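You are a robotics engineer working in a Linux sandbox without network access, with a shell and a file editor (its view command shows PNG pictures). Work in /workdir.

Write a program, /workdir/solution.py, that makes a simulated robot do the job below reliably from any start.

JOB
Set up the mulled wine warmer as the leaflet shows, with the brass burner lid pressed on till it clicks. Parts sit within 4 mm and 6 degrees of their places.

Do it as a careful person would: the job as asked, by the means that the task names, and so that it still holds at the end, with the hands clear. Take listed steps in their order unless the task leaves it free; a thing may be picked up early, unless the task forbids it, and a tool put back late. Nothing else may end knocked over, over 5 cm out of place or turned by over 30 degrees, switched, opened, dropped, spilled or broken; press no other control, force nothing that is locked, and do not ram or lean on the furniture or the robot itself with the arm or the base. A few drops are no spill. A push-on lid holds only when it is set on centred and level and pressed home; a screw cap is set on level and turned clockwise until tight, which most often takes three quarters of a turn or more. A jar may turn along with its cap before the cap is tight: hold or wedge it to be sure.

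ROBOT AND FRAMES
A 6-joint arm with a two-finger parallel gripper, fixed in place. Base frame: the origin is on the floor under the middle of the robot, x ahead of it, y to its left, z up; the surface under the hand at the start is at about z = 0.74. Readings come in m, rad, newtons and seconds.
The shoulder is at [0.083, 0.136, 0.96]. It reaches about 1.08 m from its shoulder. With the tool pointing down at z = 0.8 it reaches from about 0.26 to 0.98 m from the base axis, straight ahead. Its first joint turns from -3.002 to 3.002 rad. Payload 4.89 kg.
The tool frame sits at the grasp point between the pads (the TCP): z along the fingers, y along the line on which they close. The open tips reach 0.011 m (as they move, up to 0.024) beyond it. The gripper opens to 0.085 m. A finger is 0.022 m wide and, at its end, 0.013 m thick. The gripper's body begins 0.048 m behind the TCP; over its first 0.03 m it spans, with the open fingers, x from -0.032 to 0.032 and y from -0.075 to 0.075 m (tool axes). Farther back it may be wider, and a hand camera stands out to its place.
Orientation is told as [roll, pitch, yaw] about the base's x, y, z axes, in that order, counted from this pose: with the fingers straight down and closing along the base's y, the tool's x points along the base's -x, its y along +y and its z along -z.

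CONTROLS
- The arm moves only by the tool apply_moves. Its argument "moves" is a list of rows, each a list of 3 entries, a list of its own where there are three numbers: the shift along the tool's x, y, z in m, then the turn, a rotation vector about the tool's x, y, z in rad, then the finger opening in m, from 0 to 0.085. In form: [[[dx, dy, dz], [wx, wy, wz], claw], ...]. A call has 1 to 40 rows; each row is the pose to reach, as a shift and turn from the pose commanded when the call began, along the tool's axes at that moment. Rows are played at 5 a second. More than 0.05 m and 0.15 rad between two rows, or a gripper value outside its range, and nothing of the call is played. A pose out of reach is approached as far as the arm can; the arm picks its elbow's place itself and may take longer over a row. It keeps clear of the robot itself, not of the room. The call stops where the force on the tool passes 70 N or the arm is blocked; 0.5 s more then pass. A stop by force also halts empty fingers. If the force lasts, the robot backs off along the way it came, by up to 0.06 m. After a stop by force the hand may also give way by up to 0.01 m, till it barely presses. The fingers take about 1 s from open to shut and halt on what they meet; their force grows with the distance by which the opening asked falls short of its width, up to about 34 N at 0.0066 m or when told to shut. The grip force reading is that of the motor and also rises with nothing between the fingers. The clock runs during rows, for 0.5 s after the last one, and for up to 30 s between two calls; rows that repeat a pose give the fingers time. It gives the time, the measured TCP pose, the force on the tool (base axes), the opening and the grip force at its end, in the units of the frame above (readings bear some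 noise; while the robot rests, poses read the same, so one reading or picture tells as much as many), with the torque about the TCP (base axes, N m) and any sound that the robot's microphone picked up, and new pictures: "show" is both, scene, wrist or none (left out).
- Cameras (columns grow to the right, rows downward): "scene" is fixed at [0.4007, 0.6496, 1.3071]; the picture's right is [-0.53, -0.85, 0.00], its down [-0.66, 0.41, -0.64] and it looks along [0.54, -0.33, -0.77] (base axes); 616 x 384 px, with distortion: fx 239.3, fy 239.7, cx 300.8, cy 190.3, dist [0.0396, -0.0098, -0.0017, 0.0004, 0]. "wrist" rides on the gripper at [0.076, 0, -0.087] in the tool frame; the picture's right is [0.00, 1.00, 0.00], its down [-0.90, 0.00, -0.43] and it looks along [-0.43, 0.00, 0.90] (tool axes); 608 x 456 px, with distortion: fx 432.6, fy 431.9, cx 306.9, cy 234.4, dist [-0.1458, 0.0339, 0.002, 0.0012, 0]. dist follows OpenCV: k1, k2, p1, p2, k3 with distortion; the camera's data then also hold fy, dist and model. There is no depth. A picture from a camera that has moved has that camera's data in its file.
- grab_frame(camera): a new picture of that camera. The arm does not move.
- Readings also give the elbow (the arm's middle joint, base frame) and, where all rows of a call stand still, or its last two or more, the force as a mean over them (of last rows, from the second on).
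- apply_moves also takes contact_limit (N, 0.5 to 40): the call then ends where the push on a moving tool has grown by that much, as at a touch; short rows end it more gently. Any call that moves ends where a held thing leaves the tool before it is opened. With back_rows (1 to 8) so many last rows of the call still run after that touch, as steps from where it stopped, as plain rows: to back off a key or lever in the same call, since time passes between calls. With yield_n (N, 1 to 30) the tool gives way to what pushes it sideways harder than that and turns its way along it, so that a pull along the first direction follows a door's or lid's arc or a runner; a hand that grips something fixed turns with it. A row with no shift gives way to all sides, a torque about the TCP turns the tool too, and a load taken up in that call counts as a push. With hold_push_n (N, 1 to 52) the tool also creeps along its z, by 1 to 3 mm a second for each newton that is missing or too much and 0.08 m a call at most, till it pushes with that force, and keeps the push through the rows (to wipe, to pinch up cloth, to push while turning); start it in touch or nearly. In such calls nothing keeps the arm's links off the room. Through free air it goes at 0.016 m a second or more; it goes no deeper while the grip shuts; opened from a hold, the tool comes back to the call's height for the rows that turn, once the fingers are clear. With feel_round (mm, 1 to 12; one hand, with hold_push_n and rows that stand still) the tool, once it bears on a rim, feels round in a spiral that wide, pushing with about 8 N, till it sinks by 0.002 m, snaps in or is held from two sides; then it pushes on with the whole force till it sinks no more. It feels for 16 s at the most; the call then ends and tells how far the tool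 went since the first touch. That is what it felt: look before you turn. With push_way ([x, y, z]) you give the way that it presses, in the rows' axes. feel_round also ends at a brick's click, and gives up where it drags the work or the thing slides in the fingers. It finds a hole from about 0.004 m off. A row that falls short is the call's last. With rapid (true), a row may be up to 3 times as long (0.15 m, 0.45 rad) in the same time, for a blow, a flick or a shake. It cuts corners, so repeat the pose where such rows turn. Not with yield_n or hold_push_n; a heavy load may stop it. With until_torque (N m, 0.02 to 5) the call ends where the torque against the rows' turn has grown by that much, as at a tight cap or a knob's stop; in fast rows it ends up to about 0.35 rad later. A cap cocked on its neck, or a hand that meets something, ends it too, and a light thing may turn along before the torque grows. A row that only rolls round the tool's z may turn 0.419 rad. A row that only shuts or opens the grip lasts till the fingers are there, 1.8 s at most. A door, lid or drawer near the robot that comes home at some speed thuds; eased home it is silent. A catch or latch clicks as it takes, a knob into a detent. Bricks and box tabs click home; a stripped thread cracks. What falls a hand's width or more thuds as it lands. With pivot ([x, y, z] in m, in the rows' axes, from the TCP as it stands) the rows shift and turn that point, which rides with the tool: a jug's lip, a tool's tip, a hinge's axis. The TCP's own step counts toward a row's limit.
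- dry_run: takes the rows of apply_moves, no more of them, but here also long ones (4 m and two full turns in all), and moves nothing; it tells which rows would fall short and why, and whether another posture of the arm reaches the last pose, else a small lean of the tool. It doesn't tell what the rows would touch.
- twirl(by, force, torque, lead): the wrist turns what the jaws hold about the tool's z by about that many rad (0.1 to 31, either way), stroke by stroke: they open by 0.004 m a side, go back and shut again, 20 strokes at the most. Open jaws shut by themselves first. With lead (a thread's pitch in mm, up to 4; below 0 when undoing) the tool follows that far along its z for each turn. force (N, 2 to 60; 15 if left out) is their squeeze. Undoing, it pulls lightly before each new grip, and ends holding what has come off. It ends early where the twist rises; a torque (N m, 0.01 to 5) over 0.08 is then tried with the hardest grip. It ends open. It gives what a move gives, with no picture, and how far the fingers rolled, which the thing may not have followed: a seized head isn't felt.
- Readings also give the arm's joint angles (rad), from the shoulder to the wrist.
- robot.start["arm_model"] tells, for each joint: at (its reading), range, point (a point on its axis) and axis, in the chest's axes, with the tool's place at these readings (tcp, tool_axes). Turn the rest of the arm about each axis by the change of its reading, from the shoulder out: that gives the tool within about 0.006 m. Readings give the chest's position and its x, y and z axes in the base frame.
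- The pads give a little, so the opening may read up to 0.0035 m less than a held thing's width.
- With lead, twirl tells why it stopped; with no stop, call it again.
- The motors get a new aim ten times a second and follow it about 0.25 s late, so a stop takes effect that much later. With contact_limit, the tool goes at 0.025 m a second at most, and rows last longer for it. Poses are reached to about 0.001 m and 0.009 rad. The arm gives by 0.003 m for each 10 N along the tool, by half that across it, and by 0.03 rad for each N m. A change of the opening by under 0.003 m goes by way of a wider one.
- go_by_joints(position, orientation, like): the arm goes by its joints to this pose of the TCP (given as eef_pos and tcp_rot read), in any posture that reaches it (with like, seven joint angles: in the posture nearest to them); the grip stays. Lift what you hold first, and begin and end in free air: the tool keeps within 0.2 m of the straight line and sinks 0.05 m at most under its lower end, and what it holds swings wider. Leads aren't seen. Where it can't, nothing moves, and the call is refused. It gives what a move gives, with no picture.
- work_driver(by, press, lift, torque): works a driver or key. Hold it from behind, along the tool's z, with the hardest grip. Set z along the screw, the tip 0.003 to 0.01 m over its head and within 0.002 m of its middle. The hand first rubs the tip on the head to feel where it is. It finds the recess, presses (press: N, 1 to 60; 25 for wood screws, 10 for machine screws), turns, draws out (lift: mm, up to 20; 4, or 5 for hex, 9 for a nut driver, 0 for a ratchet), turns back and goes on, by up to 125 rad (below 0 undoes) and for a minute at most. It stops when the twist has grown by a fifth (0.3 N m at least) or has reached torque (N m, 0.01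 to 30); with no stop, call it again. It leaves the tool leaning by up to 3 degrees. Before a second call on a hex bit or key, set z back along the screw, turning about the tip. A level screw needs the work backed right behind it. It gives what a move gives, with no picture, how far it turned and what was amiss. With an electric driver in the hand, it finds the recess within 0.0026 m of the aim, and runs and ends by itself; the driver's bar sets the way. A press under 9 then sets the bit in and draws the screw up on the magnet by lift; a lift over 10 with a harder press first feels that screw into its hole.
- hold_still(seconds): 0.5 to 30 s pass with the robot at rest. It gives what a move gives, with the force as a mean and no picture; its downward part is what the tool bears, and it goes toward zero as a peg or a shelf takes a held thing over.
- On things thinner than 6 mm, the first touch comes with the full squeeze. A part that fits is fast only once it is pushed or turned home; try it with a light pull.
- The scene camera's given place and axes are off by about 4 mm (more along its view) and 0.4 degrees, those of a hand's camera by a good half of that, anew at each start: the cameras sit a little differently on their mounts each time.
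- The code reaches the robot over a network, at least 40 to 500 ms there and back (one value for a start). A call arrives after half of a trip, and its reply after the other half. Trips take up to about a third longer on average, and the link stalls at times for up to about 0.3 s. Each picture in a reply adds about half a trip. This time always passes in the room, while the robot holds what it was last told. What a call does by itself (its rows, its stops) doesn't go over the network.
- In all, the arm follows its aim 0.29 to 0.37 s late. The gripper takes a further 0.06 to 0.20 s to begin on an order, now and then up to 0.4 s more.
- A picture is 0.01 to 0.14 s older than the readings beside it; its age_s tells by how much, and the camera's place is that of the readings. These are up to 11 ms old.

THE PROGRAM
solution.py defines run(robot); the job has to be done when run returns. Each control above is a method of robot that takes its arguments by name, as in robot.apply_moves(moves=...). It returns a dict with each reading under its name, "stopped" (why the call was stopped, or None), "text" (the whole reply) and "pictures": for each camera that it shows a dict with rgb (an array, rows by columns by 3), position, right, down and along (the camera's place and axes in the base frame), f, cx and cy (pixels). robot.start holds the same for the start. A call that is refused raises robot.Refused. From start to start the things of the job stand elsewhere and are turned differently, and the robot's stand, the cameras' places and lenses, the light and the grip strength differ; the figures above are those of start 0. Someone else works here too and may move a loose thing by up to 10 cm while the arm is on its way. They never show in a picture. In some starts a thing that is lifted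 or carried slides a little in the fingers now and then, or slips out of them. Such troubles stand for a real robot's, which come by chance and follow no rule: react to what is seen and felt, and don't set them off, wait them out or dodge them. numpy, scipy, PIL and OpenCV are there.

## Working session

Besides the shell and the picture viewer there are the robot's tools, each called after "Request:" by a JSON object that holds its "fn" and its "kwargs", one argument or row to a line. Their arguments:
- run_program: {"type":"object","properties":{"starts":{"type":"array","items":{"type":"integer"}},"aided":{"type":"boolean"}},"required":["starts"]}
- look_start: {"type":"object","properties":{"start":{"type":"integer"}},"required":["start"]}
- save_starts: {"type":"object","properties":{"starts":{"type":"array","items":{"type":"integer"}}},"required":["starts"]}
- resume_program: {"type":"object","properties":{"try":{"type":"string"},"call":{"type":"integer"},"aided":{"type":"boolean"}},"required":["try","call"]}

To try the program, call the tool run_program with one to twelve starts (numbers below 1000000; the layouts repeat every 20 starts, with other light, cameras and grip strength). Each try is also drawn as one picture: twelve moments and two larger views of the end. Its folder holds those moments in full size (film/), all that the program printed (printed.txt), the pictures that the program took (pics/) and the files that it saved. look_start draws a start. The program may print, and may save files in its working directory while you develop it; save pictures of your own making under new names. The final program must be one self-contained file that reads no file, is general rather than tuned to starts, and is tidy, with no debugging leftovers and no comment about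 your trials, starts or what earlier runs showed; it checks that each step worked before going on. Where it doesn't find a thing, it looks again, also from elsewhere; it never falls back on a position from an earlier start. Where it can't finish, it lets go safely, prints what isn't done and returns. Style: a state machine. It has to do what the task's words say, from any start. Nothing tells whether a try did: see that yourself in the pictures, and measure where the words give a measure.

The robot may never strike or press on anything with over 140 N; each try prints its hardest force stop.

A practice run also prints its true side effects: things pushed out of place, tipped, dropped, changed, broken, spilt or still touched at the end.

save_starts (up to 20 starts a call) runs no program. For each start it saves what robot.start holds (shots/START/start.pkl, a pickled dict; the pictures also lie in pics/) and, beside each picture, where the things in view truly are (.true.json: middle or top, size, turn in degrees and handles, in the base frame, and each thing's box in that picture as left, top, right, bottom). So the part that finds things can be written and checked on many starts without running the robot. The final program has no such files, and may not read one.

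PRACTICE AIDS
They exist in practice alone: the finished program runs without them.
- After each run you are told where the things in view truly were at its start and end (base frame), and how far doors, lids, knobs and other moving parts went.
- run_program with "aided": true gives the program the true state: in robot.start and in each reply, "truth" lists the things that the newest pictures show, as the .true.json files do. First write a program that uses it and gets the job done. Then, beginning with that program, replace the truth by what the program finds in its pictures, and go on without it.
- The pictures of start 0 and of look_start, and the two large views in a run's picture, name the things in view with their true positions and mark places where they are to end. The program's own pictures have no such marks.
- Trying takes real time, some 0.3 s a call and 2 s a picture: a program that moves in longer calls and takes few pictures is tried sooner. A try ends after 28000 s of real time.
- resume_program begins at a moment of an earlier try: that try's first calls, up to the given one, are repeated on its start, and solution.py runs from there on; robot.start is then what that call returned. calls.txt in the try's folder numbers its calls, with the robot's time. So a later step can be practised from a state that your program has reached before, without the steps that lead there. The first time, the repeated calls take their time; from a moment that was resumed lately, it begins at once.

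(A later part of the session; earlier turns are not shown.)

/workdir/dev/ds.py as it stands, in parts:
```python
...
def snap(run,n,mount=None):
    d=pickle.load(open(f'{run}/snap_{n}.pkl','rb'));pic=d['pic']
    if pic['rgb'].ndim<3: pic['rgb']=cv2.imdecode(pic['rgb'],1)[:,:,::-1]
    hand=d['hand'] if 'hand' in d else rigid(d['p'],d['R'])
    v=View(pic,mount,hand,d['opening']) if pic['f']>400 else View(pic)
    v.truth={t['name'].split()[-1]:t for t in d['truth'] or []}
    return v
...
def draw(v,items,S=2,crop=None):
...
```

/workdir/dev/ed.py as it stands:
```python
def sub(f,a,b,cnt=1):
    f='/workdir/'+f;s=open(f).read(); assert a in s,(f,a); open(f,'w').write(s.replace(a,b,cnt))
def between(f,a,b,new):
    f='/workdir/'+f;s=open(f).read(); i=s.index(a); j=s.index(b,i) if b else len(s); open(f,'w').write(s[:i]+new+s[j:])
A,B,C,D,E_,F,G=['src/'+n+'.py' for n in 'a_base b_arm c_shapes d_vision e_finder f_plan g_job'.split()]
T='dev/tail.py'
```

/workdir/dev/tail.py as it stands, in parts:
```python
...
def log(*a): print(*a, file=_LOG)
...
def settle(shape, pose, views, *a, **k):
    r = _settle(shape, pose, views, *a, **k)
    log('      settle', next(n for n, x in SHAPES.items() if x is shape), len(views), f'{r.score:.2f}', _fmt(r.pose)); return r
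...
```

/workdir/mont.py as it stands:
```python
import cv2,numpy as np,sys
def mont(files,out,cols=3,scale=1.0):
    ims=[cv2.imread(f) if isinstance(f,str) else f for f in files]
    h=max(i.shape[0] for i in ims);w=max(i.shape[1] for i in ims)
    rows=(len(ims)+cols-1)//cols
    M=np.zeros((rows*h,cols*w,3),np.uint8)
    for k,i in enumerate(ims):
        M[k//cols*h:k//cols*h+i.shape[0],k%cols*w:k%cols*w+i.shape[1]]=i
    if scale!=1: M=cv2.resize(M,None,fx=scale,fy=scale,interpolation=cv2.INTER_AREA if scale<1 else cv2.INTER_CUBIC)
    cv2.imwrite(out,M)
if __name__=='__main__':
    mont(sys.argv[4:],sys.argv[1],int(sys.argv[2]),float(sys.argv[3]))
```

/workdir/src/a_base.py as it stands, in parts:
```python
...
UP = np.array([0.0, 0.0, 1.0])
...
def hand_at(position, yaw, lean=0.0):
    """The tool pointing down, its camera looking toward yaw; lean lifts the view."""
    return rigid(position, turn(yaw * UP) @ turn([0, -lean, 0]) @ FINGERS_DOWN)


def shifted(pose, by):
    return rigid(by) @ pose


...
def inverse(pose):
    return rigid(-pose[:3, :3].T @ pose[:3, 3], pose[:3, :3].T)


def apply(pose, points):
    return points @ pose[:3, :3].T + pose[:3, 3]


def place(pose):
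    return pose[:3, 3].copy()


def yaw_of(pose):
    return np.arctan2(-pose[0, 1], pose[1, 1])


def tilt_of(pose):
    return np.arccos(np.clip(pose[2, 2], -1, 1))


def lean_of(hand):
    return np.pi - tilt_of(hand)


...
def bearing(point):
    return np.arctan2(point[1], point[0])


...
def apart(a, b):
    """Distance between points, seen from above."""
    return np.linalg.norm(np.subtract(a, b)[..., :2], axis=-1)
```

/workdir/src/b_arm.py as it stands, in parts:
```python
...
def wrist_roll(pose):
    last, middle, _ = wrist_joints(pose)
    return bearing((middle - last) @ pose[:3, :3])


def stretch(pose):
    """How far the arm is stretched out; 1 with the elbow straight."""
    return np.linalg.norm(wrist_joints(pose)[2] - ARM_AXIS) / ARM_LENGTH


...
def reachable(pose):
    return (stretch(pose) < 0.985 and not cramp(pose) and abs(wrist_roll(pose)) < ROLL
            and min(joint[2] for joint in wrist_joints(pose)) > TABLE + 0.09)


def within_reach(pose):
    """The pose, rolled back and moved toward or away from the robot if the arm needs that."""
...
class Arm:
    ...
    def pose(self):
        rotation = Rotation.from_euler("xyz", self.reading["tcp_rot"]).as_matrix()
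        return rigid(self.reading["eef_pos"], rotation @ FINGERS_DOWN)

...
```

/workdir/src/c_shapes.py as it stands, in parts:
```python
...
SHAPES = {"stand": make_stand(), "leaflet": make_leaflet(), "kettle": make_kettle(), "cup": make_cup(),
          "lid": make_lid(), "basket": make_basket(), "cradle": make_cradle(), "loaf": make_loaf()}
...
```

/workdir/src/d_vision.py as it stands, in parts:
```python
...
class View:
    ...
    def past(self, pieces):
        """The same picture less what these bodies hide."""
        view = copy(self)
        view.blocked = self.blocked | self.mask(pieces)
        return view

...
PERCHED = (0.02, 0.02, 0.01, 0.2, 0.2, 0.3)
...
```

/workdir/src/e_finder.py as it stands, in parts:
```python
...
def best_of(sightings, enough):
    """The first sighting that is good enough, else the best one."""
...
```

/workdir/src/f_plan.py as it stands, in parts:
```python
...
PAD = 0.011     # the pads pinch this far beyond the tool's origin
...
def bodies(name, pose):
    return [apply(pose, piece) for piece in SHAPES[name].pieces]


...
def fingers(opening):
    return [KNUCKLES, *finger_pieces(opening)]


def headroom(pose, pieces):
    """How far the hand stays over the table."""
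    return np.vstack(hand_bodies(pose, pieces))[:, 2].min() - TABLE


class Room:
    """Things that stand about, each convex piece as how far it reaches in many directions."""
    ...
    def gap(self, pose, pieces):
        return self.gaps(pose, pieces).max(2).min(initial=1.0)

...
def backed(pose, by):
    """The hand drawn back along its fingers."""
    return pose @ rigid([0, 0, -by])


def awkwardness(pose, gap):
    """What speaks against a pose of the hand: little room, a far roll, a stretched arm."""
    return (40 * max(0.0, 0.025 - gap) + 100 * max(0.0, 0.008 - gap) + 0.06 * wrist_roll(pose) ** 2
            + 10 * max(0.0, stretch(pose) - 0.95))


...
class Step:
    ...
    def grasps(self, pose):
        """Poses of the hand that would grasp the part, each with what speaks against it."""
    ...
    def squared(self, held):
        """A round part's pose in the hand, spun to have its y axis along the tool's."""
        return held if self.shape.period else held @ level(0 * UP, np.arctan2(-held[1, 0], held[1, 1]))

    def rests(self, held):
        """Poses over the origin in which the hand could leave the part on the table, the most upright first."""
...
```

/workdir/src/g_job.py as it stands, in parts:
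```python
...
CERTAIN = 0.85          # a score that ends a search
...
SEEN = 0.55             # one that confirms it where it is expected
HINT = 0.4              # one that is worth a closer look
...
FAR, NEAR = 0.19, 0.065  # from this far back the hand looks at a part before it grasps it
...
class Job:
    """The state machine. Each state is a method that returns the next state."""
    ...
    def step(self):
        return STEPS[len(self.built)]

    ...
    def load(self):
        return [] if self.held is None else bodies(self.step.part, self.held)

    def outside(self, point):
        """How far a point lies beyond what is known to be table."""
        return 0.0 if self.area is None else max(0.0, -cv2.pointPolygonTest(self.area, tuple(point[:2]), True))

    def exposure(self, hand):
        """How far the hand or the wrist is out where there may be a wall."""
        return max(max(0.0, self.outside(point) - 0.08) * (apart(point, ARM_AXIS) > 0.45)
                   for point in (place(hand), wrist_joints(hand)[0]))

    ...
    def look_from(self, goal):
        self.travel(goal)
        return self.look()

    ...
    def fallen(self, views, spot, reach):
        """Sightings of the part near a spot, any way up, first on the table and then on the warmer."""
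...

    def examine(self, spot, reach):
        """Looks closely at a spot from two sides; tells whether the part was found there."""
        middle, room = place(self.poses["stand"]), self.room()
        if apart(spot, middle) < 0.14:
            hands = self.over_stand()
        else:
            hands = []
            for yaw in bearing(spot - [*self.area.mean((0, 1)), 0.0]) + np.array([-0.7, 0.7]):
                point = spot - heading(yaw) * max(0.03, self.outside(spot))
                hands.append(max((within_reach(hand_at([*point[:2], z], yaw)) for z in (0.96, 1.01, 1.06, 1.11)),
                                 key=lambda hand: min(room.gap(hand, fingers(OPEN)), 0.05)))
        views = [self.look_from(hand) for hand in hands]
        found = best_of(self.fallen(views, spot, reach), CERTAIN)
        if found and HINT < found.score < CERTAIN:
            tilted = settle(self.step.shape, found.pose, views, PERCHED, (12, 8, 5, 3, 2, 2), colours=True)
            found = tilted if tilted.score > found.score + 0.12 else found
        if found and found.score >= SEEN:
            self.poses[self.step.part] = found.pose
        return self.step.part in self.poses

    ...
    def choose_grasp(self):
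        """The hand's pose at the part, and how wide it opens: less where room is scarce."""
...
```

```bash
cd /workdir/dev && grep -n "look" ../runs/025_start56/log.txt | awk '{print $2}' | tr '\n' ' ' | grep -o "#285.*"; sed -n '/== search basket call 289/,/== search basket call 324/p' ../runs/025_start56/log.txt | grep -E "look|settle" | awk '$1=="settle" && $4<0.45 {next} {print}' | cut -c1-90 | head -50; cat > u4.py <<'E'
from ds import *
def ld(run,n):
    run='/workdir/runs/'+run;n=str(n).zfill(3);d=pickle.load(open(f'{run}/snap_{n}.pkl','rb'));return snap(run,n,d['mount']),d
if __name__=='__main__':
    v,d=ld('025_start56',187);w=v.past(bodies('kettle',v.hand@d['held']))
    a=draw(w,[(SHAPES['stand'],d['poses']['stand'])],1)
    v,d=ld('025_start56',344);b=draw(v,[(SHAPES['basket'],d['poses']['basket'])],1)
    v,d=ld('025_start57',45);c=draw(v,[(SHAPES['cup'],d['poses']['cup'])],1)
    v,d=ld('025_start59',84);e=draw(v,[],1)
    mont([a,b,c,e],'/workdir/pics/a.png',2)
E
python3 u4.py
```

```text
#285 #287 #289 #291 #293 #295 #297 #299 #301 #303 #305 #307 #309 #311 #313 #316 #318 #320 #322 #324 #326 #328 #330 #332 #334 #336 #338 #340 #342 #344 #346 #348 #350 #352 #356 #359 #361 #369 #371 #373 #375 #378 #381 #387 #389 #391 #393 #395 #397 
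   #291 look
   #293 look
      settle basket 1 0.72 [685.9   5.3 760. ] yaw 84.5 tilt 90.0
      settle basket 1 0.57 [691.7  69.  760. ] yaw -95.1 tilt 90.0
      settle basket 1 0.45 [690.1  34.6 798.3] yaw -1.2 tilt 180.0
   #295 look
      settle basket 1 0.78 [698.8  63.1 760. ] yaw -96.3 tilt 90.0
      settle basket 1 0.78 [698.7  63.1 760. ] yaw -96.2 tilt 90.0
      settle basket 1 0.46 [677.2  33.7 798.3] yaw 1.2 tilt 180.0
   #297 look
   #299 look
      settle basket 1 0.71 [685.8   5.2 760. ] yaw 84.5 tilt 90.0
      settle basket 1 0.57 [692.4  71.5 760. ] yaw -95.9 tilt 90.0
   #301 look
      settle basket 1 0.78 [697.6  63.5 760. ] yaw -95.1 tilt 90.0
      settle basket 1 0.75 [697.8  63.5 760. ] yaw -95.5 tilt 90.0
   #303 look
      settle basket 1 0.50 [678.1   7.8 760. ] yaw 67.5 tilt 90.0
      settle basket 1 0.65 [693.8  65.8 760. ] yaw -98.4 tilt 90.0
      settle basket 1 0.67 [693.1  65.1 760. ] yaw -96.1 tilt 90.0
      settle basket 1 0.49 [582.8 839.9 760. ] yaw 75.3 tilt 90.0
      settle basket 1 0.48 [584.3 840.1 760. ] yaw 83.7 tilt 90.0
      settle basket 1 0.47 [494.6 840.  760. ] yaw 89.1 tilt 90.0
      settle basket 1 0.46 [493.7 839.8 760. ] yaw 87.0 tilt 90.0
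      settle basket 1 0.49 [674.2  48.1 798.3] yaw 1.7 tilt 180.0
      settle basket 1 0.51 [674.2  48.1 798.3] yaw 2.3 tilt 180.0
      settle basket 1 0.49 [573.2 782.5 798.3] yaw 0.2 tilt 180.0
      settle basket 1 0.49 [573.2 782.6 798.3] yaw 0.2 tilt 180.0
   #305 look
      settle basket 1 0.59 [696.   61.3 760. ] yaw -83.2 tilt 90.0
      settle basket 1 0.59 [696.   61.3 760. ] yaw -83.2 tilt 90.0
      settle basket 1 0.48 [ 160.1 -187.   760. ] yaw -126.7 tilt 90.0
   #307 look
      settle basket 1 0.51 [436.1 934.  760. ] yaw 0.8 tilt 90.0
      settle basket 1 0.50 [495.  934.7 760. ] yaw -178.9 tilt 90.0
      settle basket 1 0.55 [437.7 930.3 760. ] yaw 8.3 tilt 90.0
      settle basket 1 0.75 [782.3 882.3 760. ] yaw 175.2 tilt 90.0
      settle basket 1 0.46 [717.9 890.6 760. ] yaw -9.7 tilt 90.0
      settle basket 1 0.82 [784.3 884.7 760. ] yaw 179.8 tilt 90.0
      settle basket 1 0.61 [578.6 920.8 760. ] yaw 75.9 tilt 90.0
      settle basket 1 0.60 [578.6 921.1 760. ] yaw 76.0 tilt 90.0
      settle basket 1 0.53 [505.3 845.6 760. ] yaw 162.2 tilt 90.0
      settle basket 1 0.54 [505.6 845.4 760. ] yaw 161.1 tilt 90.0
      settle basket 1 0.49 [497.3 806.1 798.3] yaw 1.2 tilt 180.0
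      settle basket 1 0.49 [497.3 806.  798.3] yaw 1.0 tilt 180.0
      settle basket 1 0.45 [580.2 866.6 798.3] yaw 0.1 tilt 180.0
      settle basket 1 0.45 [580.3 866.5 798.3] yaw 0.3 tilt 180.0
      settle basket 1 0.51 [580.5 780.  798.3] yaw 0.7 tilt 180.0
      settle basket 1 0.54 [580.4 780.4 798.3] yaw 1.0 tilt 180.0
   #309 look
```

View /workdir/pics/a.png

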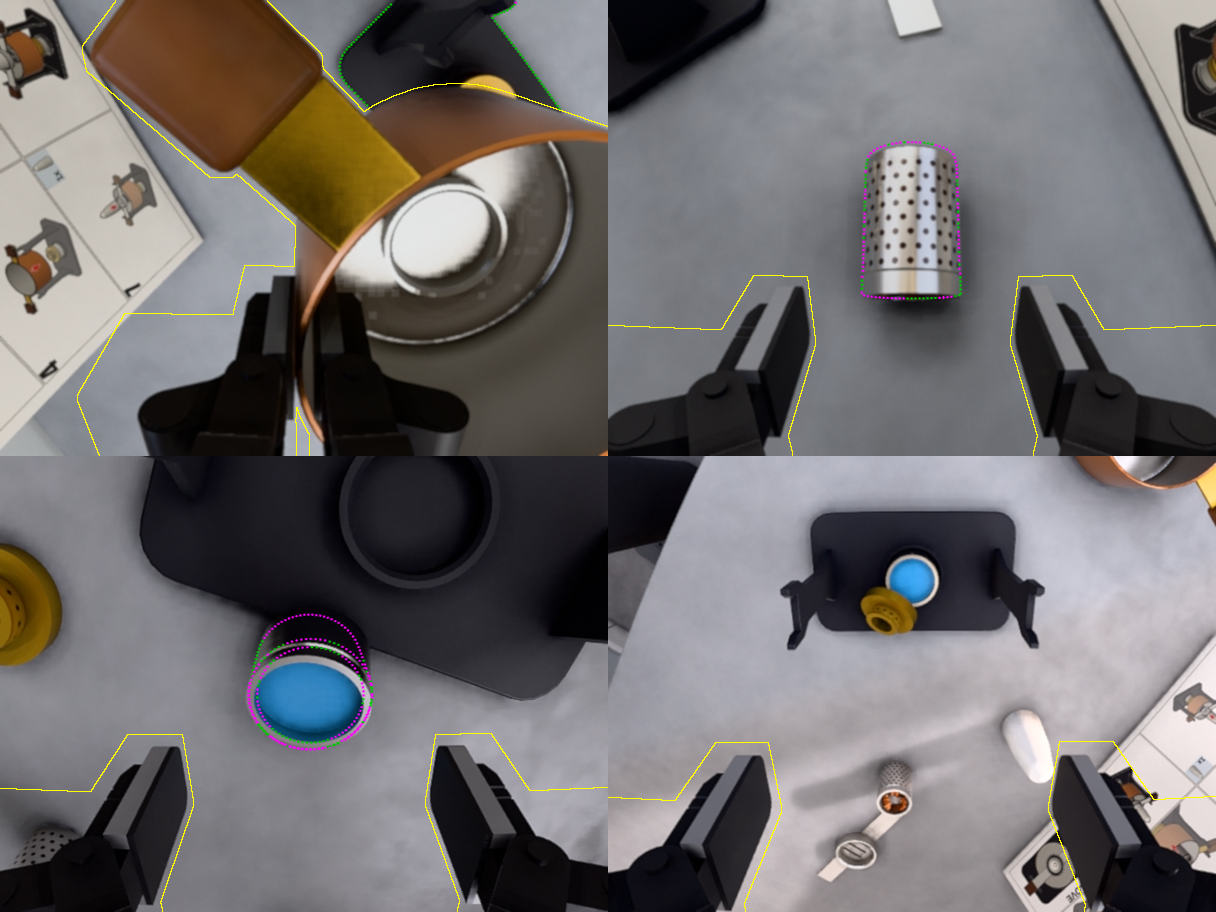

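```bash
cd /workdir/dev && sed -n '/== search basket call 289/,/== search basket call 324/p' ../runs/025_start56/log.txt | grep -E "look|settle|apply" | sed -n '1,/#297 look/p' | cut -c1-120 | head -50; sed -n '/#342 look/,/TROUBLE/p' ../runs/025_start56/log.txt | cut -c1-100;  sed -n '/#395 look/,/TROUBLE/p' ../runs/025_start56/log.txt | cut -c1-100
```

```text
   #290 apply_moves n=13  t=729.8 p=[0.6829, 0.1007, 0.9595] r=[0.0, 0.0, -1.056] F=[0.2, -0.1, 0.3] op=0.0853 g=0.0    
   #291 look
   #292 apply_moves n=16  t=734.6 p=[0.6709, 0.064, 0.9605] r=[0.0, -0.002, 0.346] F=[-0.28, -0.18, 0.11] op=0.0853 g=0.
   #293 look
      settle basket 1 0.72 [685.9   5.3 760. ] yaw 84.5 tilt 90.0
      settle basket 1 0.57 [691.7  69.  760. ] yaw -95.1 tilt 90.0
      settle basket 2 0.34 [685.9   5.7 760. ] yaw 84.2 tilt 90.0
      settle basket 1 0.00 [691.    4.6 760. ] yaw 83.7 tilt 90.0
      settle basket 1 0.40 [697.8  66.8 760. ] yaw -96.3 tilt 90.0
      settle basket 2 0.36 [697.9  67.3 760. ] yaw -96.3 tilt 90.0
      settle basket 1 0.36 [698.2  35.1 760. ] yaw -92.3 tilt 90.0
      settle basket 1 0.00 [696.7 -29.1 760. ] yaw 89.4 tilt 90.0
      settle basket 2 0.20 [699.3  34.3 760. ] yaw -94.1 tilt 90.0
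      settle basket 1 0.03 [699.5 196.5 760. ] yaw -72.8 tilt 90.0
      settle basket 1 0.00 [715.9 133.7 760. ] yaw 102.9 tilt 90.0
      settle basket 1 0.00 [714.8  47.1 760. ] yaw 29.3 tilt 90.0
      settle basket 1 0.00 [770.7  81.6 760. ] yaw -144.5 tilt 90.0
      settle basket 1 0.04 [693.5 152.  760. ] yaw 149.1 tilt 90.0
      settle basket 1 0.03 [639.4 186.5 760. ] yaw -36.8 tilt 90.0
      settle basket 1 0.45 [690.1  34.6 798.3] yaw -1.2 tilt 180.0
      settle basket 2 0.34 [690.3  34.7 798.3] yaw 0.8 tilt 180.0
      settle basket 1 0.27 [683.9  45.4 798.3] yaw 0.8 tilt 180.0
      settle basket 1 0.27 [675.5  16.1 798.3] yaw 0.8 tilt 180.0
      settle basket 1 0.09 [662.2 183.6 798.3] yaw -1.7 tilt 180.0
      settle basket 1 0.08 [740.6 196.3 798.3] yaw -0.5 tilt 180.0
      settle basket 1 0.10 [700.8  -1.7 798.3] yaw -0.8 tilt 180.0
      settle basket 1 0.08 [653.1 159.3 798.3] yaw -0.7 tilt 180.0
      settle basket 1 0.04 [754.4 216.9 798.3] yaw -0.0 tilt 180.0
      settle basket 1 0.33 [585.4 142.9 822.8] yaw 3.2 tilt 1.8
      settle basket 2 0.22 [585.6 142.6 823.9] yaw -5.1 tilt 1.7
      settle basket 1 0.22 [577.9 134.7 823.3] yaw -5.4 tilt 3.2
      settle basket 1 0.08 [546.6 134.3 819.6] yaw 0.1 tilt 2.5
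      settle basket 1 0.23 [564.1 159.6 843.2] yaw 31.6 tilt 82.9
      settle basket 1 0.04 [619.8 197.1 840.8] yaw -145.1 tilt 84.5
      settle basket 1 0.01 [604.2 153.6 839.6] yaw -149.9 tilt 90.4
      settle basket 1 0.00 [547.8 120.2 839.9] yaw 31.3 tilt 90.9
      settle basket 1 0.24 [555.9 115.4 846.1] yaw 31.3 tilt 90.4
      settle basket 1 0.00 [610.5 148.4 845.8] yaw -148.9 tilt 89.3
      settle basket 1 0.00 [534.4 157.4 830.3] yaw -60.0 tilt 88.4
      settle basket 1 0.00 [569.6  98.9 833.2] yaw 122.4 tilt 94.3
      settle basket 1 0.00 [606.6 145.9 846.5] yaw -149.7 tilt 92.1
      settle basket 1 0.00 [551.6 113.  845.8] yaw 31.4 tilt 90.7
      settle basket 1 0.00 [520.  103.2 839.6] yaw 30.8 tilt 105.5
      settle basket 1 0.00 [577.2 137.9 840.7] yaw -149.6 tilt 86.6
      settle basket 1 0.00 [656.7 207.7 835. ] yaw -147.6 tilt 83.5
      settle basket 1 0.00 [604.1 173.2 838.6] yaw 32.4 tilt 88.6
      settle basket 1 0.13 [585.2 176.6 839.8] yaw -61.7 tilt 89.8
      settle basket 1 0.02 [616.  119.5 840. ] yaw 118.4 tilt 90.2
      settle basket 1 0.22 [575.1 201.6 761.1] yaw -1.4 tilt 2.5
      settle basket 1 0.18 [558.4 124.1 758. ] yaw -2.1 tilt 3.4
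   #342 look
      settle basket 1 0.56 [697.4  64.4 760. ] yaw -95.8 tilt 90.0
      settle basket 1 0.36 [697.4  64.4 760. ] yaw -95.8 tilt 90.0
      settle basket 1 0.21 [691.7   4.4 760. ] yaw 84.5 tilt 90.0
      settle basket 1 0.13 [698.1  68.6 760. ] yaw -96.2 tilt 90.0
      settle basket 1 0.37 [694.9  28.4 760. ] yaw 87.7 tilt 90.0
      settle basket 1 0.00 [697.3  91.6 760. ] yaw -91.5 tilt 90.0
      settle basket 1 0.39 [695.2  28.3 760. ] yaw 88.0 tilt 90.0
      settle basket 1 0.35 [853.1  84.8 760. ] yaw 105.7 tilt 90.0
      settle basket 1 0.23 [837.7 145.2 760. ] yaw -74.1 tilt 90.0
      settle basket 1 0.34 [853.   84.9 760. ] yaw 105.5 tilt 90.0
      settle basket 1 0.01 [853.   16.2 760. ] yaw 89.8 tilt 90.0
      settle basket 1 0.00 [851.9  79.3 760. ] yaw -88.8 tilt 90.0
      settle basket 1 0.57 [697.4  64.3 760. ] yaw -95.9 tilt 90.0
   FOLLOW basket True [697.4  64.3 760. ] yaw -95.9 tilt 90.0  TRUE [0.694, 0.034] foot 0.736 yaw -6
   #343 apply_moves n=5  t=1103.7 p=[0.6899, -0.0137, 0.8191] r=[0.002, 0.67, -1.672] F=[0.7, 0.0, -
   #344 look
      settle basket 1 0.51 [697.5  63.6 760. ] yaw -96.1 tilt 90.0
      settle basket 1 0.51 [697.5  63.6 760. ] yaw -96.1 tilt 90.0
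      settle basket 1 0.51 [692.2  63.1 760. ] yaw -90.6 tilt 90.0
      settle basket 1 0.35 [691.2  -1.5 760. ] yaw 88.4 tilt 90.0
      settle basket 1 0.51 [692.2  63.1 760. ] yaw -90.6 tilt 90.0
      settle basket 1 0.37 [695.6   4.1 760. ] yaw 90.8 tilt 90.0
      settle basket 1 0.17 [696.8  68.9 760. ] yaw -92.1 tilt 90.0
      settle basket 1 0.37 [696.2   4.2 760. ] yaw 92.3 tilt 90.0
      settle basket 1 0.28 [851.3  83.1 760. ] yaw 100.3 tilt 90.0
      settle basket 1 0.27 [837.7 143.1 760. ] yaw -76.2 tilt 90.0
      settle basket 1 0.31 [856.3  57.4 760. ] yaw 100.8 tilt 90.0
      settle basket 1 0.29 [842.1 119.9 760. ] yaw -76.3 tilt 90.0
      settle basket 1 0.33 [856.2  57.4 760. ] yaw 100.2 tilt 90.0
!! TROUBLE The basket isn't where it was
   #395 look
      settle kettle 1 0.84 [530.6 230.1 813. ] yaw -59.4 tilt 0.0
== approach basket call 395 cpu 397
   #396 apply_moves n=26 {'contact_limit': 15} t=1301.5 p=[0.6951, -0.035, 0.8724] r=[0.002, 0.976, 
   #397 look
      settle basket 1 0.38 [694.6 161.9 760. ] yaw -89.0 tilt 90.0
      settle basket 1 0.54 [699.8 161.9 760. ] yaw -90.5 tilt 90.0
      settle basket 1 0.53 [699.6 164.  760. ] yaw -90.4 tilt 90.0
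      settle basket 1 0.47 [699.3  99.  760. ] yaw 89.6 tilt 90.0
      settle basket 1 0.54 [699.6 164.  760. ] yaw -90.4 tilt 90.0
      settle basket 1 0.40 [692.1 220.5 760. ] yaw 86.4 tilt 90.0
      settle basket 1 0.00 [693.2 285.2 760. ] yaw -88.5 tilt 90.0
      settle basket 1 0.41 [691.9 220.4 760. ] yaw 85.1 tilt 90.0
      settle basket 1 0.33 [700.7 143.4 760. ] yaw 98.7 tilt 90.0
      settle basket 1 0.00 [690.2 207.6 760. ] yaw -80.7 tilt 90.0
      settle basket 1 0.33 [700.7 143.5 760. ] yaw 98.7 tilt 90.0
      settle basket 1 0.39 [826.1 226.7 760. ] yaw 104.5 tilt 90.0
      settle basket 1 0.11 [808.7 290.8 760. ] yaw -74.9 tilt 90.0
      settle basket 1 0.39 [826.1 226.6 760. ] yaw 104.5 tilt 90.0
!! TROUBLE The basket isn't where it was
```

```bash
cd /workdir/dev && cat > u5.py <<'E'
from u4 import *
import os
out=[]
for f in sorted(glob.glob('/workdir/runs/0[12]*/snap_*.pkl')):
    try: d=pickle.load(open(f,'rb'))
    except Exception: continue
    if 'mount' not in d: continue
    for t in d['truth'] or []:
        n=t['name'].split()[-1]
        if n in ('cup','lid','basket','cradle','loaf','kettle') and t['tilt']>4 and (d['held'] is None):
            out.append((f.split('/')[-2],int(f[-7:-4]),n,t['tilt'],t['centre'],t['yaw'],t['foot_top_z'],round(float(d['hand'][2,3]),3)))
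pickle.dump(out,open('odd.pkl','wb'))
from itertools import groupby
for k,g in groupby(out,lambda r:(r[0],r[2],r[3]//4,round(r[4][0],2))):
    g=list(g);print(k[0],k[1],g[0][3],g[0][4],len(g),[r[1] for r in g][:5])
print(t)
E
python3 u5.py
```

```text
012_start12 cup 15 [0.596, 0.26, 0.772] 4 [41, 43, 45, 51]
012_start14 cup 23 [0.469, -0.352, 0.774] 8 [80, 82, 84, 90, 97]
018_start15 cup 180 [0.694, -0.321, 0.757] 81 [32, 34, 36, 38, 40]
018_start16 basket 90 [0.708, 0.046, 0.76] 83 [103, 105, 107, 109, 111]
018_start19 cup 180 [0.706, 0.458, 0.757] 61 [50, 52, 54, 56, 58]
019_start14 loaf 94 [0.356, -0.808, 0.76] 1 [245]
019_start19 loaf 94 [0.725, -0.016, 0.76] 15 [196, 198, 200, 202, 204]
019_start2 loaf 94 [0.441, -0.453, 0.76] 15 [161, 163, 165, 167, 169]
020_start0 basket 90 [0.581, 0.147, 0.76] 18 [168, 170, 172, 174, 176]
020_start4 basket 80 [0.548, -0.42, 0.845] 117 [131, 133, 135, 137, 139]
022_start3 basket 90 [0.623, -0.169, 0.76] 7 [119, 122, 124, 126, 128]
023_start1 basket 90 [0.56, 0.006, 0.76] 12 [233, 235, 237, 239, 242]
023_start1 cradle 147 [0.677, 0.167, 0.895] 26 [327, 329, 331, 333, 335]
023_start10 basket 90 [0.453, -0.603, 0.76] 7 [248, 250, 252, 254, 256]
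023_start10 basket 75 [0.476, -0.373, 0.843] 28 [302, 304, 306, 308, 310]
023_start11 kettle 6 [0.647, -0.198, 0.789] 49 [199, 201, 203, 205, 207]
023_start7 loaf 94 [0.246, -0.33, 0.76] 11 [335, 337, 339, 341, 343]
023_start7 loaf 94 [0.349, -0.392, 0.76] 30 [374, 376, 378, 380, 385]
023_start8 lid 14 [0.499, -0.359, 0.792] 5 [119, 121, 123, 125, 131]
023_start8 basket 90 [0.482, -0.678, 0.76] 7 [266, 268, 270, 272, 274]
023_start8 basket 90 [0.458, -0.661, 0.76] 7 [295, 297, 299, 301, 303]
023_start8 loaf 94 [0.471, -0.678, 0.76] 7 [427, 429, 431, 433, 435]
023_start8 loaf 93 [0.459, -0.666, 0.76] 30 [458, 460, 462, 464, 470]
023_start9 basket 90 [0.343, -0.767, 0.76] 7 [207, 209, 211, 213, 215]
024_start51 lid 11 [0.556, -0.359, 0.756] 23 [99, 101, 103, 105, 107]
025_start56 lid 18 [0.478, 0.185, 0.759] 4 [97, 99, 101, 103]
025_start56 basket 90 [0.694, 0.034, 0.76] 48 [224, 226, 228, 230, 234]
025_start56 basket 94 [0.699, 0.131, 0.762] 6 [387, 389, 391, 393, 395]
025_start57 cup 18 [0.578, 0.03, 0.763] 34 [35, 37, 39, 41, 43]
025_start59 lid 43 [0.497, 0.202, 0.777] 26 [84, 86, 88, 90, 92]
025_start60 kettle 30 [0.443, 0.163, 0.805] 20 [123, 125, 127, 129, 131]
025_start60 loaf 94 [0.662, 0.497, 0.76] 13 [313, 315, 317, 319, 321]
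025_start60 loaf 94 [0.624, 0.447, 0.76] 35 [354, 356, 358, 360, 362]
025_start61 cradle 11 [0.683, 0.181, 0.909] 5 [354, 356, 358, 360, 366]
{'name': 'brass burner lid', 'centre': [0.462, -0.314, 0.789], 'size': [0.055, 0.055, 0.022], 'yaw': -142.0, 'tilt': 0, 'foot_top_z': [0.778, 0.8]}
```

```bash
cd /workdir/dev && cat > jb.py <<'E'
from u4 import *
import re
def job(run,n):
    v,d=ld(run,n);j=Job.__new__(Job);j.mount=d['mount'];j.poses=dict(d['poses']);j.built=list(d['built']);j.held=d['held'];j.failed=[];j.mistaken=[];j.before=None
    L=open(f'/workdir/runs/{run}/log.txt').read()
    b=[int(m) for m in re.findall(r'== begin \w+ call (\d+)',L) if int(m)<n]
    if b:
        j.before,d0=ld(run,b[-1]+2);_,d0=ld(run,b[0]+2);j.area=cv2.convexHull(np.float32([place(p)[:2] for p in d0['poses'].values()]))
    class Ar: pass
    j.arm=Ar();j.arm.aim=j.arm.pose=v.hand;j.arm.opening=j.arm.claw=d['opening']
    return j,v
def fmt(p): return f"{(place(p) * 1e3).round(1)} yaw {np.degrees(yaw_of(p)):.0f} tilt {np.degrees(tilt_of(p)):.0f}"
E
cat > u6.py <<'E'
from jb import *
for run,n in (('025_start60',331),('025_start60',358),('023_start7',378),('023_start8',462)):
    j,v=job(run,n);st=j.step;pose=j.poses['loaf'];print(run,fmt(pose),np.degrees(bearing(pose[:3,2])))
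    for hand,cost in st.grasps(pose):
        above=backed(hand,NEAR)
        print('  lean %.2f cost %.2f'%(lean_of(hand)*np.sign(-hand[:2,2]@pose[:2,2]),cost),'roll %.1f'%wrist_roll(hand),reachable(hand),reachable(above),'exp %.2f'%j.exposure(above),'str %.2f'%stretch(above),'head %.3f'%headroom(hand,fingers(.066)))
    break
E
python3 u6.py
```

```text
025_start60 [712.1 510.1 763.1] yaw -165 tilt 93 -164.91961388656512
  lean 1.05 cost 1.28 roll 3.0 False False exp 0.01 str 0.64 head 0.008
  lean 0.98 cost 1.07 roll 3.0 False False exp 0.00 str 0.64 head 0.010
  lean 0.90 cost 0.88 roll 2.9 False False exp 0.00 str 0.64 head 0.010
  lean 0.83 cost 0.72 roll 2.9 False False exp 0.00 str 0.65 head 0.010
  lean 0.75 cost 0.58 roll 2.9 False False exp 0.00 str 0.66 head 0.011
  lean 0.67 cost 0.46 roll 2.9 False False exp 0.00 str 0.67 head 0.011
  lean 0.67 cost 0.76 roll -0.2 True True exp 0.00 str 0.67 head 0.011
  lean 0.75 cost 0.88 roll -0.2 True True exp 0.00 str 0.66 head 0.011
  lean 0.82 cost 1.02 roll -0.2 True True exp 0.00 str 0.65 head 0.010
  lean 0.90 cost 1.18 roll -0.2 True True exp 0.00 str 0.64 head 0.003
```

```bash
cd /workdir/dev && grep -A3 "== approach loaf call 331" ../runs/025_start60/log.txt | cut -c1-200; grep -A2 "== grasp loaf call 335" ../runs/025_start60/log.txt | cut -c1-200; cat > u6.py <<'E'
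from jb import *
j,v=job('025_start60',331);st=j.step;pose=j.poses['loaf']
height,width=st.waist
for lean in np.arange(-14, 13,2) * 0.075:
    hand = backed(hand_at(apply(pose, height * UP), bearing(pose[:3,2])+np.pi, lean), PAD)
    lift = max(0.0, 0.003 - headroom(hand, fingers(width)));hand = shifted(hand, lift * UP)
    held = st.squared(inverse(hand) @ pose)
    print('%.2f lift %.3f gap %.3f'%(lean,lift,Room({'loaf': pose}).gap(hand, [])),[round(tilt_of(r),2) for r in st.rests(held)])
h,c=j.choose_grasp();print(fmt(h),c)
E
python3 u6.py
```

```text
== approach loaf call 331 cpu 284
   #332 apply_moves n=19  t=909.7 p=[0.6719, 0.4973, 0.9616] r=[-0.004, 0.0, 0.257] F=[-0.8, 0.5, -0.2] op=0.0854 g=0.1    
   #333 look
      settle loaf 1 0.99 [711.8 509.7 763.1] yaw -165.1 tilt 93.4
== grasp loaf call 335 cpu 285
   #336 apply_moves n=15 {'contact_limit': 5} t=916.0 p=[0.6726, 0.5009, 0.7735] r=[-0.004, 0.0, 0.257] F=[0.2, 0.4, -0.7] op=0.0663 g=0.0    
   #337 apply_moves n=2  t=917.1 p=[0.6736, 0.5005, 0.7713] r=[0.003, 0.005, 0.256] F=[-0.3, 0.0, -0.1] op=0.0664 g=0.0    
-1.05 lift 0.000 gap 0.042 []
-0.90 lift 0.000 gap 0.036 []
-0.75 lift 0.000 gap 0.028 []
-0.60 lift 0.000 gap 0.034 [np.float64(1.0)]
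-0.45 lift 0.000 gap 0.034 [np.float64(1.0)]
-0.30 lift 0.000 gap 0.027 [np.float64(1.0)]
-0.15 lift 0.000 gap 0.029 [np.float64(1.0)]
0.00 lift 0.000 gap 0.036 [np.float64(1.0)]
0.15 lift 0.000 gap 0.029 [np.float64(1.0)]
0.30 lift 0.000 gap 0.022 [np.float64(1.0)]
0.45 lift 0.000 gap 0.013 [np.float64(1.0)]
0.60 lift 0.000 gap 0.007 [np.float64(1.0)]
0.75 lift 0.000 gap -0.000 [np.float64(1.0)]
0.90 lift 0.002 gap -0.007 [np.float64(1.0)]
[528.4 146.7 918. ] yaw 91 tilt 180 0.07869999999999999
```

```bash
cd /workdir/dev && sed -i "s/job('025_start60',331)/job('025_start60',333)/" u6.py && python3 u6.py
```

```text
-1.05 lift 0.000 gap 0.014 [np.float64(1.63)]
-0.90 lift 0.000 gap 0.007 [np.float64(1.63)]
-0.75 lift 0.000 gap 0.009 [np.float64(1.63)]
-0.60 lift 0.000 gap 0.016 [np.float64(1.63)]
-0.45 lift 0.000 gap 0.016 [np.float64(1.63)]
-0.30 lift 0.000 gap 0.020 [np.float64(1.63)]
-0.15 lift 0.000 gap 0.028 [np.float64(1.63)]
0.00 lift 0.000 gap 0.034 [np.float64(1.63)]
0.15 lift 0.000 gap 0.028 [np.float64(1.63)]
0.30 lift 0.000 gap 0.020 [np.float64(1.63)]
0.45 lift 0.000 gap 0.021 [np.float64(0.0), np.float64(1.63)]
0.60 lift 0.000 gap 0.021 [np.float64(0.0), np.float64(1.63)]
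0.75 lift 0.000 gap 0.014 [np.float64(0.0), np.float64(1.63)]
0.90 lift 0.004 gap 0.009 [np.float64(0.0), np.float64(1.63)]
[673.6 499.7 771.8] yaw 15 tilt 180 0.066
```

```bash
cd /workdir/dev && cat > u6.py <<'E'
from jb import *
for run,n in (('025_start60',333),('025_start60',358),('023_start7',378),('023_start8',462)):
    j,v=job(run,n);st=j.step;pose=j.poses['loaf'];print(run,st.part,fmt(pose),np.degrees(bearing(pose[:3,2])))
    for hand,cost in st.grasps(pose):
        above=backed(hand,NEAR)
        if cost<3: print('  lean %.2f cost %.2f'%(lean_of(hand)*np.sign(-hand[:2,2]@pose[:2,2]),cost),'roll %.1f'%wrist_roll(hand),reachable(hand),reachable(above),'exp %.2f'%j.exposure(above),'out %.2f'%j.outside(place(hand)),'str %.2f'%stretch(above),'head %.3f'%headroom(hand,fingers(.066)))
    h,c=j.choose_grasp();print('->',fmt(h),c)
E
python3 u6.py; grep -c . ../runs/025_start60/log.txt;  grep "mount" ../runs/025_start60/log.txt | cut -c1-600
```

```text
025_start60 loaf [712.1 510.1 763.1] yaw -165 tilt 93 -164.91961388656512
  lean 1.05 cost 1.44 roll 3.0 False False exp 0.04 out 0.06 str 0.61 head 0.006
  lean 0.90 cost 1.34 roll 2.9 False False exp 0.02 out 0.06 str 0.61 head 0.008
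  lean 0.83 cost 1.33 roll 2.9 False False exp 0.00 out 0.06 str 0.62 head 0.008
  lean 0.75 cost 1.34 roll 2.9 False False exp 0.00 out 0.06 str 0.63 head 0.009
  lean 0.67 cost 1.37 roll 2.9 False False exp 0.00 out 0.06 str 0.64 head 0.009
  lean 0.60 cost 1.42 roll 2.9 False False exp 0.00 out 0.06 str 0.65 head 0.010
  lean 0.45 cost 1.89 roll -0.3 True True exp 0.00 out 0.06 str 0.69 head 0.011
  lean 0.52 cost 1.80 roll -0.3 True True exp 0.00 out 0.06 str 0.67 head 0.010
  lean 0.60 cost 1.72 roll -0.3 True True exp 0.00 out 0.06 str 0.65 head 0.010
  lean 0.67 cost 1.67 roll -0.2 True True exp 0.00 out 0.06 str 0.64 head 0.009
  lean 0.75 cost 1.64 roll -0.2 True True exp 0.00 out 0.06 str 0.63 head 0.009
  lean 0.82 cost 1.63 roll -0.2 True True exp 0.00 out 0.06 str 0.62 head 0.008
  lean 0.90 cost 1.64 roll -0.2 True True exp 0.02 out 0.06 str 0.61 head 0.003
-> [673.6 499.7 771.8] yaw 15 tilt 180 0.066
025_start60 loaf [668.5 472.3 763.1] yaw -150 tilt 93 -150.18598514220778
  lean 1.05 cost 1.44 roll -3.1 False False exp 0.02 out 0.00 str 0.50 head 0.005
  lean 0.90 cost 1.34 roll -3.1 False False exp 0.00 out 0.00 str 0.50 head 0.008
  lean 0.83 cost 1.33 roll -3.1 False False exp 0.00 out 0.00 str 0.51 head 0.008
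  lean 0.75 cost 1.34 roll -3.1 False False exp 0.00 out 0.00 str 0.52 head 0.009
  lean 0.67 cost 1.37 roll -3.1 False False exp 0.00 out 0.00 str 0.54 head 0.009
  lean 0.60 cost 1.42 roll -3.1 False False exp 0.00 out 0.00 str 0.56 head 0.010
  lean 0.45 cost 1.89 roll 0.0 True True exp 0.00 out 0.00 str 0.60 head 0.011
  lean 0.52 cost 1.80 roll 0.0 True True exp 0.00 out 0.00 str 0.58 head 0.010
  lean 0.60 cost 1.72 roll 0.0 True True exp 0.00 out 0.00 str 0.56 head 0.010
  lean 0.67 cost 1.67 roll 0.0 True True exp 0.00 out 0.00 str 0.54 head 0.009
  lean 0.75 cost 1.64 roll 0.0 True True exp 0.00 out 0.00 str 0.52 head 0.009
  lean 0.82 cost 1.63 roll 0.0 True True exp 0.00 out 0.00 str 0.51 head 0.008
  lean 0.90 cost 1.64 roll 0.0 True True exp 0.00 out 0.00 str 0.50 head 0.003
-> [633.8 452.5 771.8] yaw 30 tilt 180 0.066
023_start7 loaf [ 374.7 -436.1  763.1] yaw 120 tilt 93 119.6796974761737
  lean 1.05 cost 1.44 roll -3.0 False False exp 0.00 out 0.00 str 0.22 head 0.006
  lean 0.90 cost 1.34 roll -3.0 False False exp 0.00 out 0.00 str 0.21 head 0.008
  lean 0.82 cost 1.33 roll -3.0 False False exp 0.00 out 0.00 str 0.21 head 0.008
  lean 0.75 cost 1.34 roll -3.0 False False exp 0.00 out 0.00 str 0.22 head 0.009
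  lean 0.67 cost 1.37 roll -3.0 False False exp 0.00 out 0.00 str 0.23 head 0.009
  lean 0.60 cost 1.42 roll -3.0 False False exp 0.00 out 0.00 str 0.25 head 0.010
  lean 0.45 cost 1.89 roll 0.2 True True exp 0.00 out 0.00 str 0.30 head 0.011
  lean 0.52 cost 1.80 roll 0.2 True True exp 0.00 out 0.00 str 0.28 head 0.010
  lean 0.60 cost 1.72 roll 0.2 True False exp 0.00 out 0.00 str 0.25 head 0.010
  lean 0.67 cost 1.67 roll 0.2 True False exp 0.00 out 0.00 str 0.23 head 0.009
  lean 0.75 cost 1.64 roll 0.2 False False exp 0.00 out 0.00 str 0.22 head 0.009
  lean 0.82 cost 1.63 roll 0.2 False False exp 0.00 out 0.00 str 0.21 head 0.008
  lean 0.90 cost 1.64 roll 0.2 False False exp 0.00 out 0.00 str 0.20 head 0.003
-> [ 352.2 -396.6  770.3] yaw -60 tilt 150 0.066
023_start8 loaf [ 485.1 -621.   763.1] yaw -120 tilt 93 -120.05647460853824
  lean 1.05 cost 1.44 roll -0.4 False False exp 0.18 out 0.00 str 1.06 head 0.008
  lean 0.90 cost 1.34 roll -0.5 True False exp 0.15 out 0.00 str 1.02 head 0.008
  lean 0.83 cost 1.33 roll -0.6 True False exp 0.14 out 0.00 str 1.01 head 0.008
  lean 0.75 cost 1.34 roll -0.6 True False exp 0.12 out 0.00 str 0.99 head 0.009
  lean 0.68 cost 1.37 roll -0.6 True True exp 0.10 out 0.00 str 0.97 head 0.009
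  lean 0.60 cost 1.42 roll -0.7 True True exp 0.08 out 0.00 str 0.95 head 0.010
  lean 0.45 cost 1.89 roll 2.4 True True exp 0.04 out 0.00 str 0.92 head 0.011
  lean 0.52 cost 1.80 roll 2.4 True True exp 0.06 out 0.00 str 0.93 head 0.010
  lean 0.60 cost 1.72 roll 2.5 True True exp 0.08 out 0.00 str 0.95 head 0.010
  lean 0.67 cost 1.67 roll 2.5 True True exp 0.10 out 0.00 str 0.97 head 0.009
  lean 0.75 cost 1.64 roll 2.5 True False exp 0.12 out 0.00 str 0.99 head 0.009
  lean 0.82 cost 1.63 roll 2.6 True False exp 0.14 out 0.00 str 1.01 head 0.008
  lean 0.90 cost 1.64 roll 2.6 True False exp 0.15 out 0.00 str 1.02 head 0.003
-> [ 465.1 -655.6  771.8] yaw -120 tilt 180 0.066
1793
   mount [-0.2 -0.5 -1.6 -4.2 -3.9 -1.7] {'stand': '[527.  148.3 740. ] yaw -89.2 tilt 0.0', 'leaflet': '[877.8  29.  740. ] yaw -80.8 tilt 0.0', 'kettle': '[572.1 543.4 740. ] yaw -40.5 tilt 0.0', 'cup': '[632.9 -74.3 740. ] yaw 2.2 tilt 0.0', 'lid': '[398.6  30.2 740. ] yaw -0.3 tilt 0.0', 'basket': '[ 5.433e+02 -1.000e-01  7.400e+02] yaw -0.0 tilt 0.0', 'loaf': '[713.2 118.8 740. ] yaw 4.2 tilt 0.0', 'cradle': '[ 689.1 -226.9  740. ] yaw -42.8 tilt 0.0'}
```

```bash
cd /workdir/dev && cat > u6.py <<'E'
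from jb import *
for run,n in (('025_start60',333),):
    j,v=job(run,n);st=j.step;pose=j.poses['loaf'];print(run,st.part,fmt(pose),np.degrees(bearing(pose[:3,2])))
    for hand,cost in st.grasps(pose):
        above=backed(hand,NEAR)
        if cost<3 and reachable(hand):
            coming = [within_reach(backed(hand, by)) for by in (0.0, 0.02, 0.045, 0.075, 0.11, 0.15, FAR)]
            print(cost,{n:round(min(Room({n:p}).gap(c,fingers(.066)) for c in coming),3) for n,p in j.poses.items()}, awkwardness(above,1.))
E
python3 u6.py
```

```text
025_start60 loaf [712.1 510.1 763.1] yaw -165 tilt 93 -164.91961388656512
1.8949000027957694 {'stand': np.float64(0.024), 'leaflet': np.float64(0.142), 'cup': np.float64(0.148), 'lid': np.float64(0.14), 'kettle': np.float64(0.003), 'basket': np.float64(0.1), 'cradle': np.float64(0.033), 'loaf': np.float64(0.001)} 0.004511759986342204
1.796650002618072 {'stand': np.float64(0.019), 'leaflet': np.float64(0.144), 'cup': np.float64(0.132), 'lid': np.float64(0.127), 'kettle': np.float64(-0.009), 'basket': np.float64(0.088), 'cradle': np.float64(0.021), 'loaf': np.float64(0.0)} 0.004464946684690456
1.720900002440375 {'stand': np.float64(0.016), 'leaflet': np.float64(0.147), 'cup': np.float64(0.117), 'lid': np.float64(0.113), 'kettle': np.float64(-0.016), 'basket': np.float64(0.082), 'cradle': np.float64(0.016), 'loaf': np.float64(-0.001)} 0.0043524863296821046
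1.6676500022626777 {'stand': np.float64(0.01), 'leaflet': np.float64(0.149), 'cup': np.float64(0.107), 'lid': np.float64(0.103), 'kettle': np.float64(-0.019), 'basket': np.float64(0.079), 'cradle': np.float64(0.014), 'loaf': np.float64(-0.002)} 0.004170920107982417
1.636900002084981 {'stand': np.float64(0.011), 'leaflet': np.float64(0.151), 'cup': np.float64(0.098), 'lid': np.float64(0.093), 'kettle': np.float64(-0.018), 'basket': np.float64(0.079), 'cradle': np.float64(0.014), 'loaf': np.float64(-0.004)} 0.003919176536779594
1.6286500019072834 {'stand': np.float64(0.013), 'leaflet': np.float64(0.153), 'cup': np.float64(0.089), 'lid': np.float64(0.085), 'kettle': np.float64(-0.017), 'basket': np.float64(0.081), 'cradle': np.float64(0.016), 'loaf': np.float64(-0.005)} 0.003599327030062363
1.6429000017295858 {'stand': np.float64(0.015), 'leaflet': np.float64(0.154), 'cup': np.float64(0.082), 'lid': np.float64(0.078), 'kettle': np.float64(-0.011), 'basket': np.float64(0.083), 'cradle': np.float64(0.018), 'loaf': np.float64(-0.004)} 0.003217331146143353
```

```bash
cd /workdir/dev && cat > ex.py <<'E'
"""examine offline on all first searches: python3 ex.py PATTERN [odd] [part]"""
from jb import *
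def cases(pat):
    for f in sorted(glob.glob(f'/workdir/runs/{pat}/log.txt')):
        run=f.split('/')[-2];L=open(f).read();seen=set()
        for m in re.finditer(r'== search (\w+) call (\d+).*?\n(.*?)(?=\n==|\Z)',L,re.S):
            looks=[int(x) for x in re.findall(r'#(\d+) look',m[3])][:2]
            if len(looks)<2: continue
            d=pickle.load(open(f'/workdir/runs/{run}/snap_{looks[0]:03d}.pkl','rb'))
            t=[t for t in d['truth'] or [] if t['name'].endswith(m[1])]
            if not t or apart(t[0]['centre'],place(d['hand']))>.17: continue
            key=(m[1],tuple(np.round(t[0]['centre'],2)))
            if key in seen: continue
            seen.add(key);yield run,looks,m[1],t[0]
def mid(n,p): c=SHAPES[n].corners;return apply(p,(c.min(0)+c.max(0))/2)
if __name__=='__main__':
  for run,looks,n,t in cases(sys.argv[1]):
    if 'odd' in sys.argv and t['tilt']<4: continue
    if 'flat' in sys.argv and t['tilt']>=4: continue
    if sys.argv[-1] in SHAPES and n!=sys.argv[-1]: continue
    j,v=job(run,looks[0]);views=[v,ld(run,looks[1])[0]];j.poses.pop(n,None)
    t0=time.process_time();f=j.identify(views,place(v.hand),.16);dt=time.process_time()-t0
    if f: e=mid(n,f.pose)-t['centre'];de=np.degrees(tilt_of(f.pose))-t['tilt']
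    bad=not f or f.score<SEEN or np.linalg.norm(e)>.005 or abs(de)>6
    if bad or 'all' in sys.argv: print('BAD' if bad else 'ok ',run,looks[0],n,'tilt',t['tilt'],'z',t['centre'][2],'|',f'{f.score:.2f} e {(e*1e3).round(0)} dtilt {de:.0f}' if f else None,f'{dt:.0f}s',flush=True)
E
cat > /tmp/e.py <<'E'
exec(open('/workdir/dev/ed.py').read())
between(G,'''        views = [self.look_from(hand) for hand in hands]
        found = best_of(self.fallen(views, spot, reach), CERTAIN)''','''        if found and found.score >= SEEN:
            self.poses[self.step.part] = found.pose''','''        found = self.identify([self.look_from(hand) for hand in hands], spot, reach)
''')
sub(G,'''    def examine(self, spot, reach):''','''    def identify(self, views, spot, reach):
        found = best_of(self.fallen(views, spot, reach), CERTAIN)
        if found and HINT < found.score < CERTAIN:
            tilted = settle(self.step.shape, found.pose, views, PERCHED, (12, 8, 5, 3, 2, 2), colours=True)
            found = tilted if tilted.score > found.score + 0.12 else found
        return found

    def examine(self, spot, reach):''')
E
python3 /tmp/e.py; (python3 ex.py "02[23]*" odd all > /tmp/o1 2>&1 & python3 ex.py "02[45]*" odd all > /tmp/o2 2>&1; wait); cat /tmp/o1 /tmp/o2
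```

```text
ok  022_start3 119 basket tilt 90 z 0.76 | 0.68 e [0. 1. 0.] dtilt -0 11s
BAD 023_start1 327 cradle tilt 147 z 0.895 | 0.25 e [  -6.   68. -135.] dtilt -146 28s
BAD 023_start10 248 basket tilt 90 z 0.76 | 0.52 e [3. 2. 0.] dtilt -0 17s
BAD 023_start10 302 basket tilt 75 z 0.843 | 0.50 e [  9. -10. -69.] dtilt 6 21s
ok  023_start11 199 kettle tilt 6 z 0.789 | 0.72 e [-0.  0.  0.] dtilt -0 6s
ok  023_start7 374 loaf tilt 94 z 0.76 | 1.00 e [0. 0. 0.] dtilt -1 7s
ok  023_start8 119 lid tilt 14 z 0.792 | 0.94 e [1. 1. 1.] dtilt -1 1s
ok  023_start8 266 basket tilt 90 z 0.76 | 0.65 e [0. 0. 0.] dtilt -0 7s
ok  023_start8 295 basket tilt 90 z 0.76 | 0.57 e [ 3.  2. -0.] dtilt 0 8s
ok  023_start8 427 loaf tilt 94 z 0.76 | 1.00 e [1. 1. 0.] dtilt -1 7s
ok  023_start8 458 loaf tilt 93 z 0.76 | 1.00 e [1. 1. 0.] dtilt 0 6s
ok  023_start8 486 loaf tilt 93 z 0.76 | 1.00 e [0. 1. 0.] dtilt 0 8s
ok  023_start9 207 basket tilt 90 z 0.76 | 0.69 e [-0.  0. -0.] dtilt -0 8s
ok  024_start51 99 lid tilt 11 z 0.756 | 0.81 e [ 0. -1.  1.] dtilt 1 1s
ok  025_start56 97 lid tilt 18 z 0.759 | 0.84 e [ 0. -0. -2.] dtilt 1 2s
BAD 025_start56 291 basket tilt 90 z 0.76 | 0.38 e [-119.  168.   27.] dtilt 86 12s
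BAD 025_start57 35 cup tilt 18 z 0.763 | 0.75 e [ 3. -3. -6.] dtilt -18 8s
BAD 025_start59 84 lid tilt 43 z 0.777 | 0.45 e [  1.   2. -11.] dtilt -34 2s
BAD 025_start60 123 kettle tilt 30 z 0.805 | 0.36 e [-18.   7. -21.] dtilt -30 17s
ok  025_start60 354 loaf tilt 94 z 0.76 | 0.98 e [0. 0. 0.] dtilt -1 6s
ok  025_start61 354 cradle tilt 11 z 0.909 | 0.86 e [-0. -0.  1.] dtilt 0 30s
```

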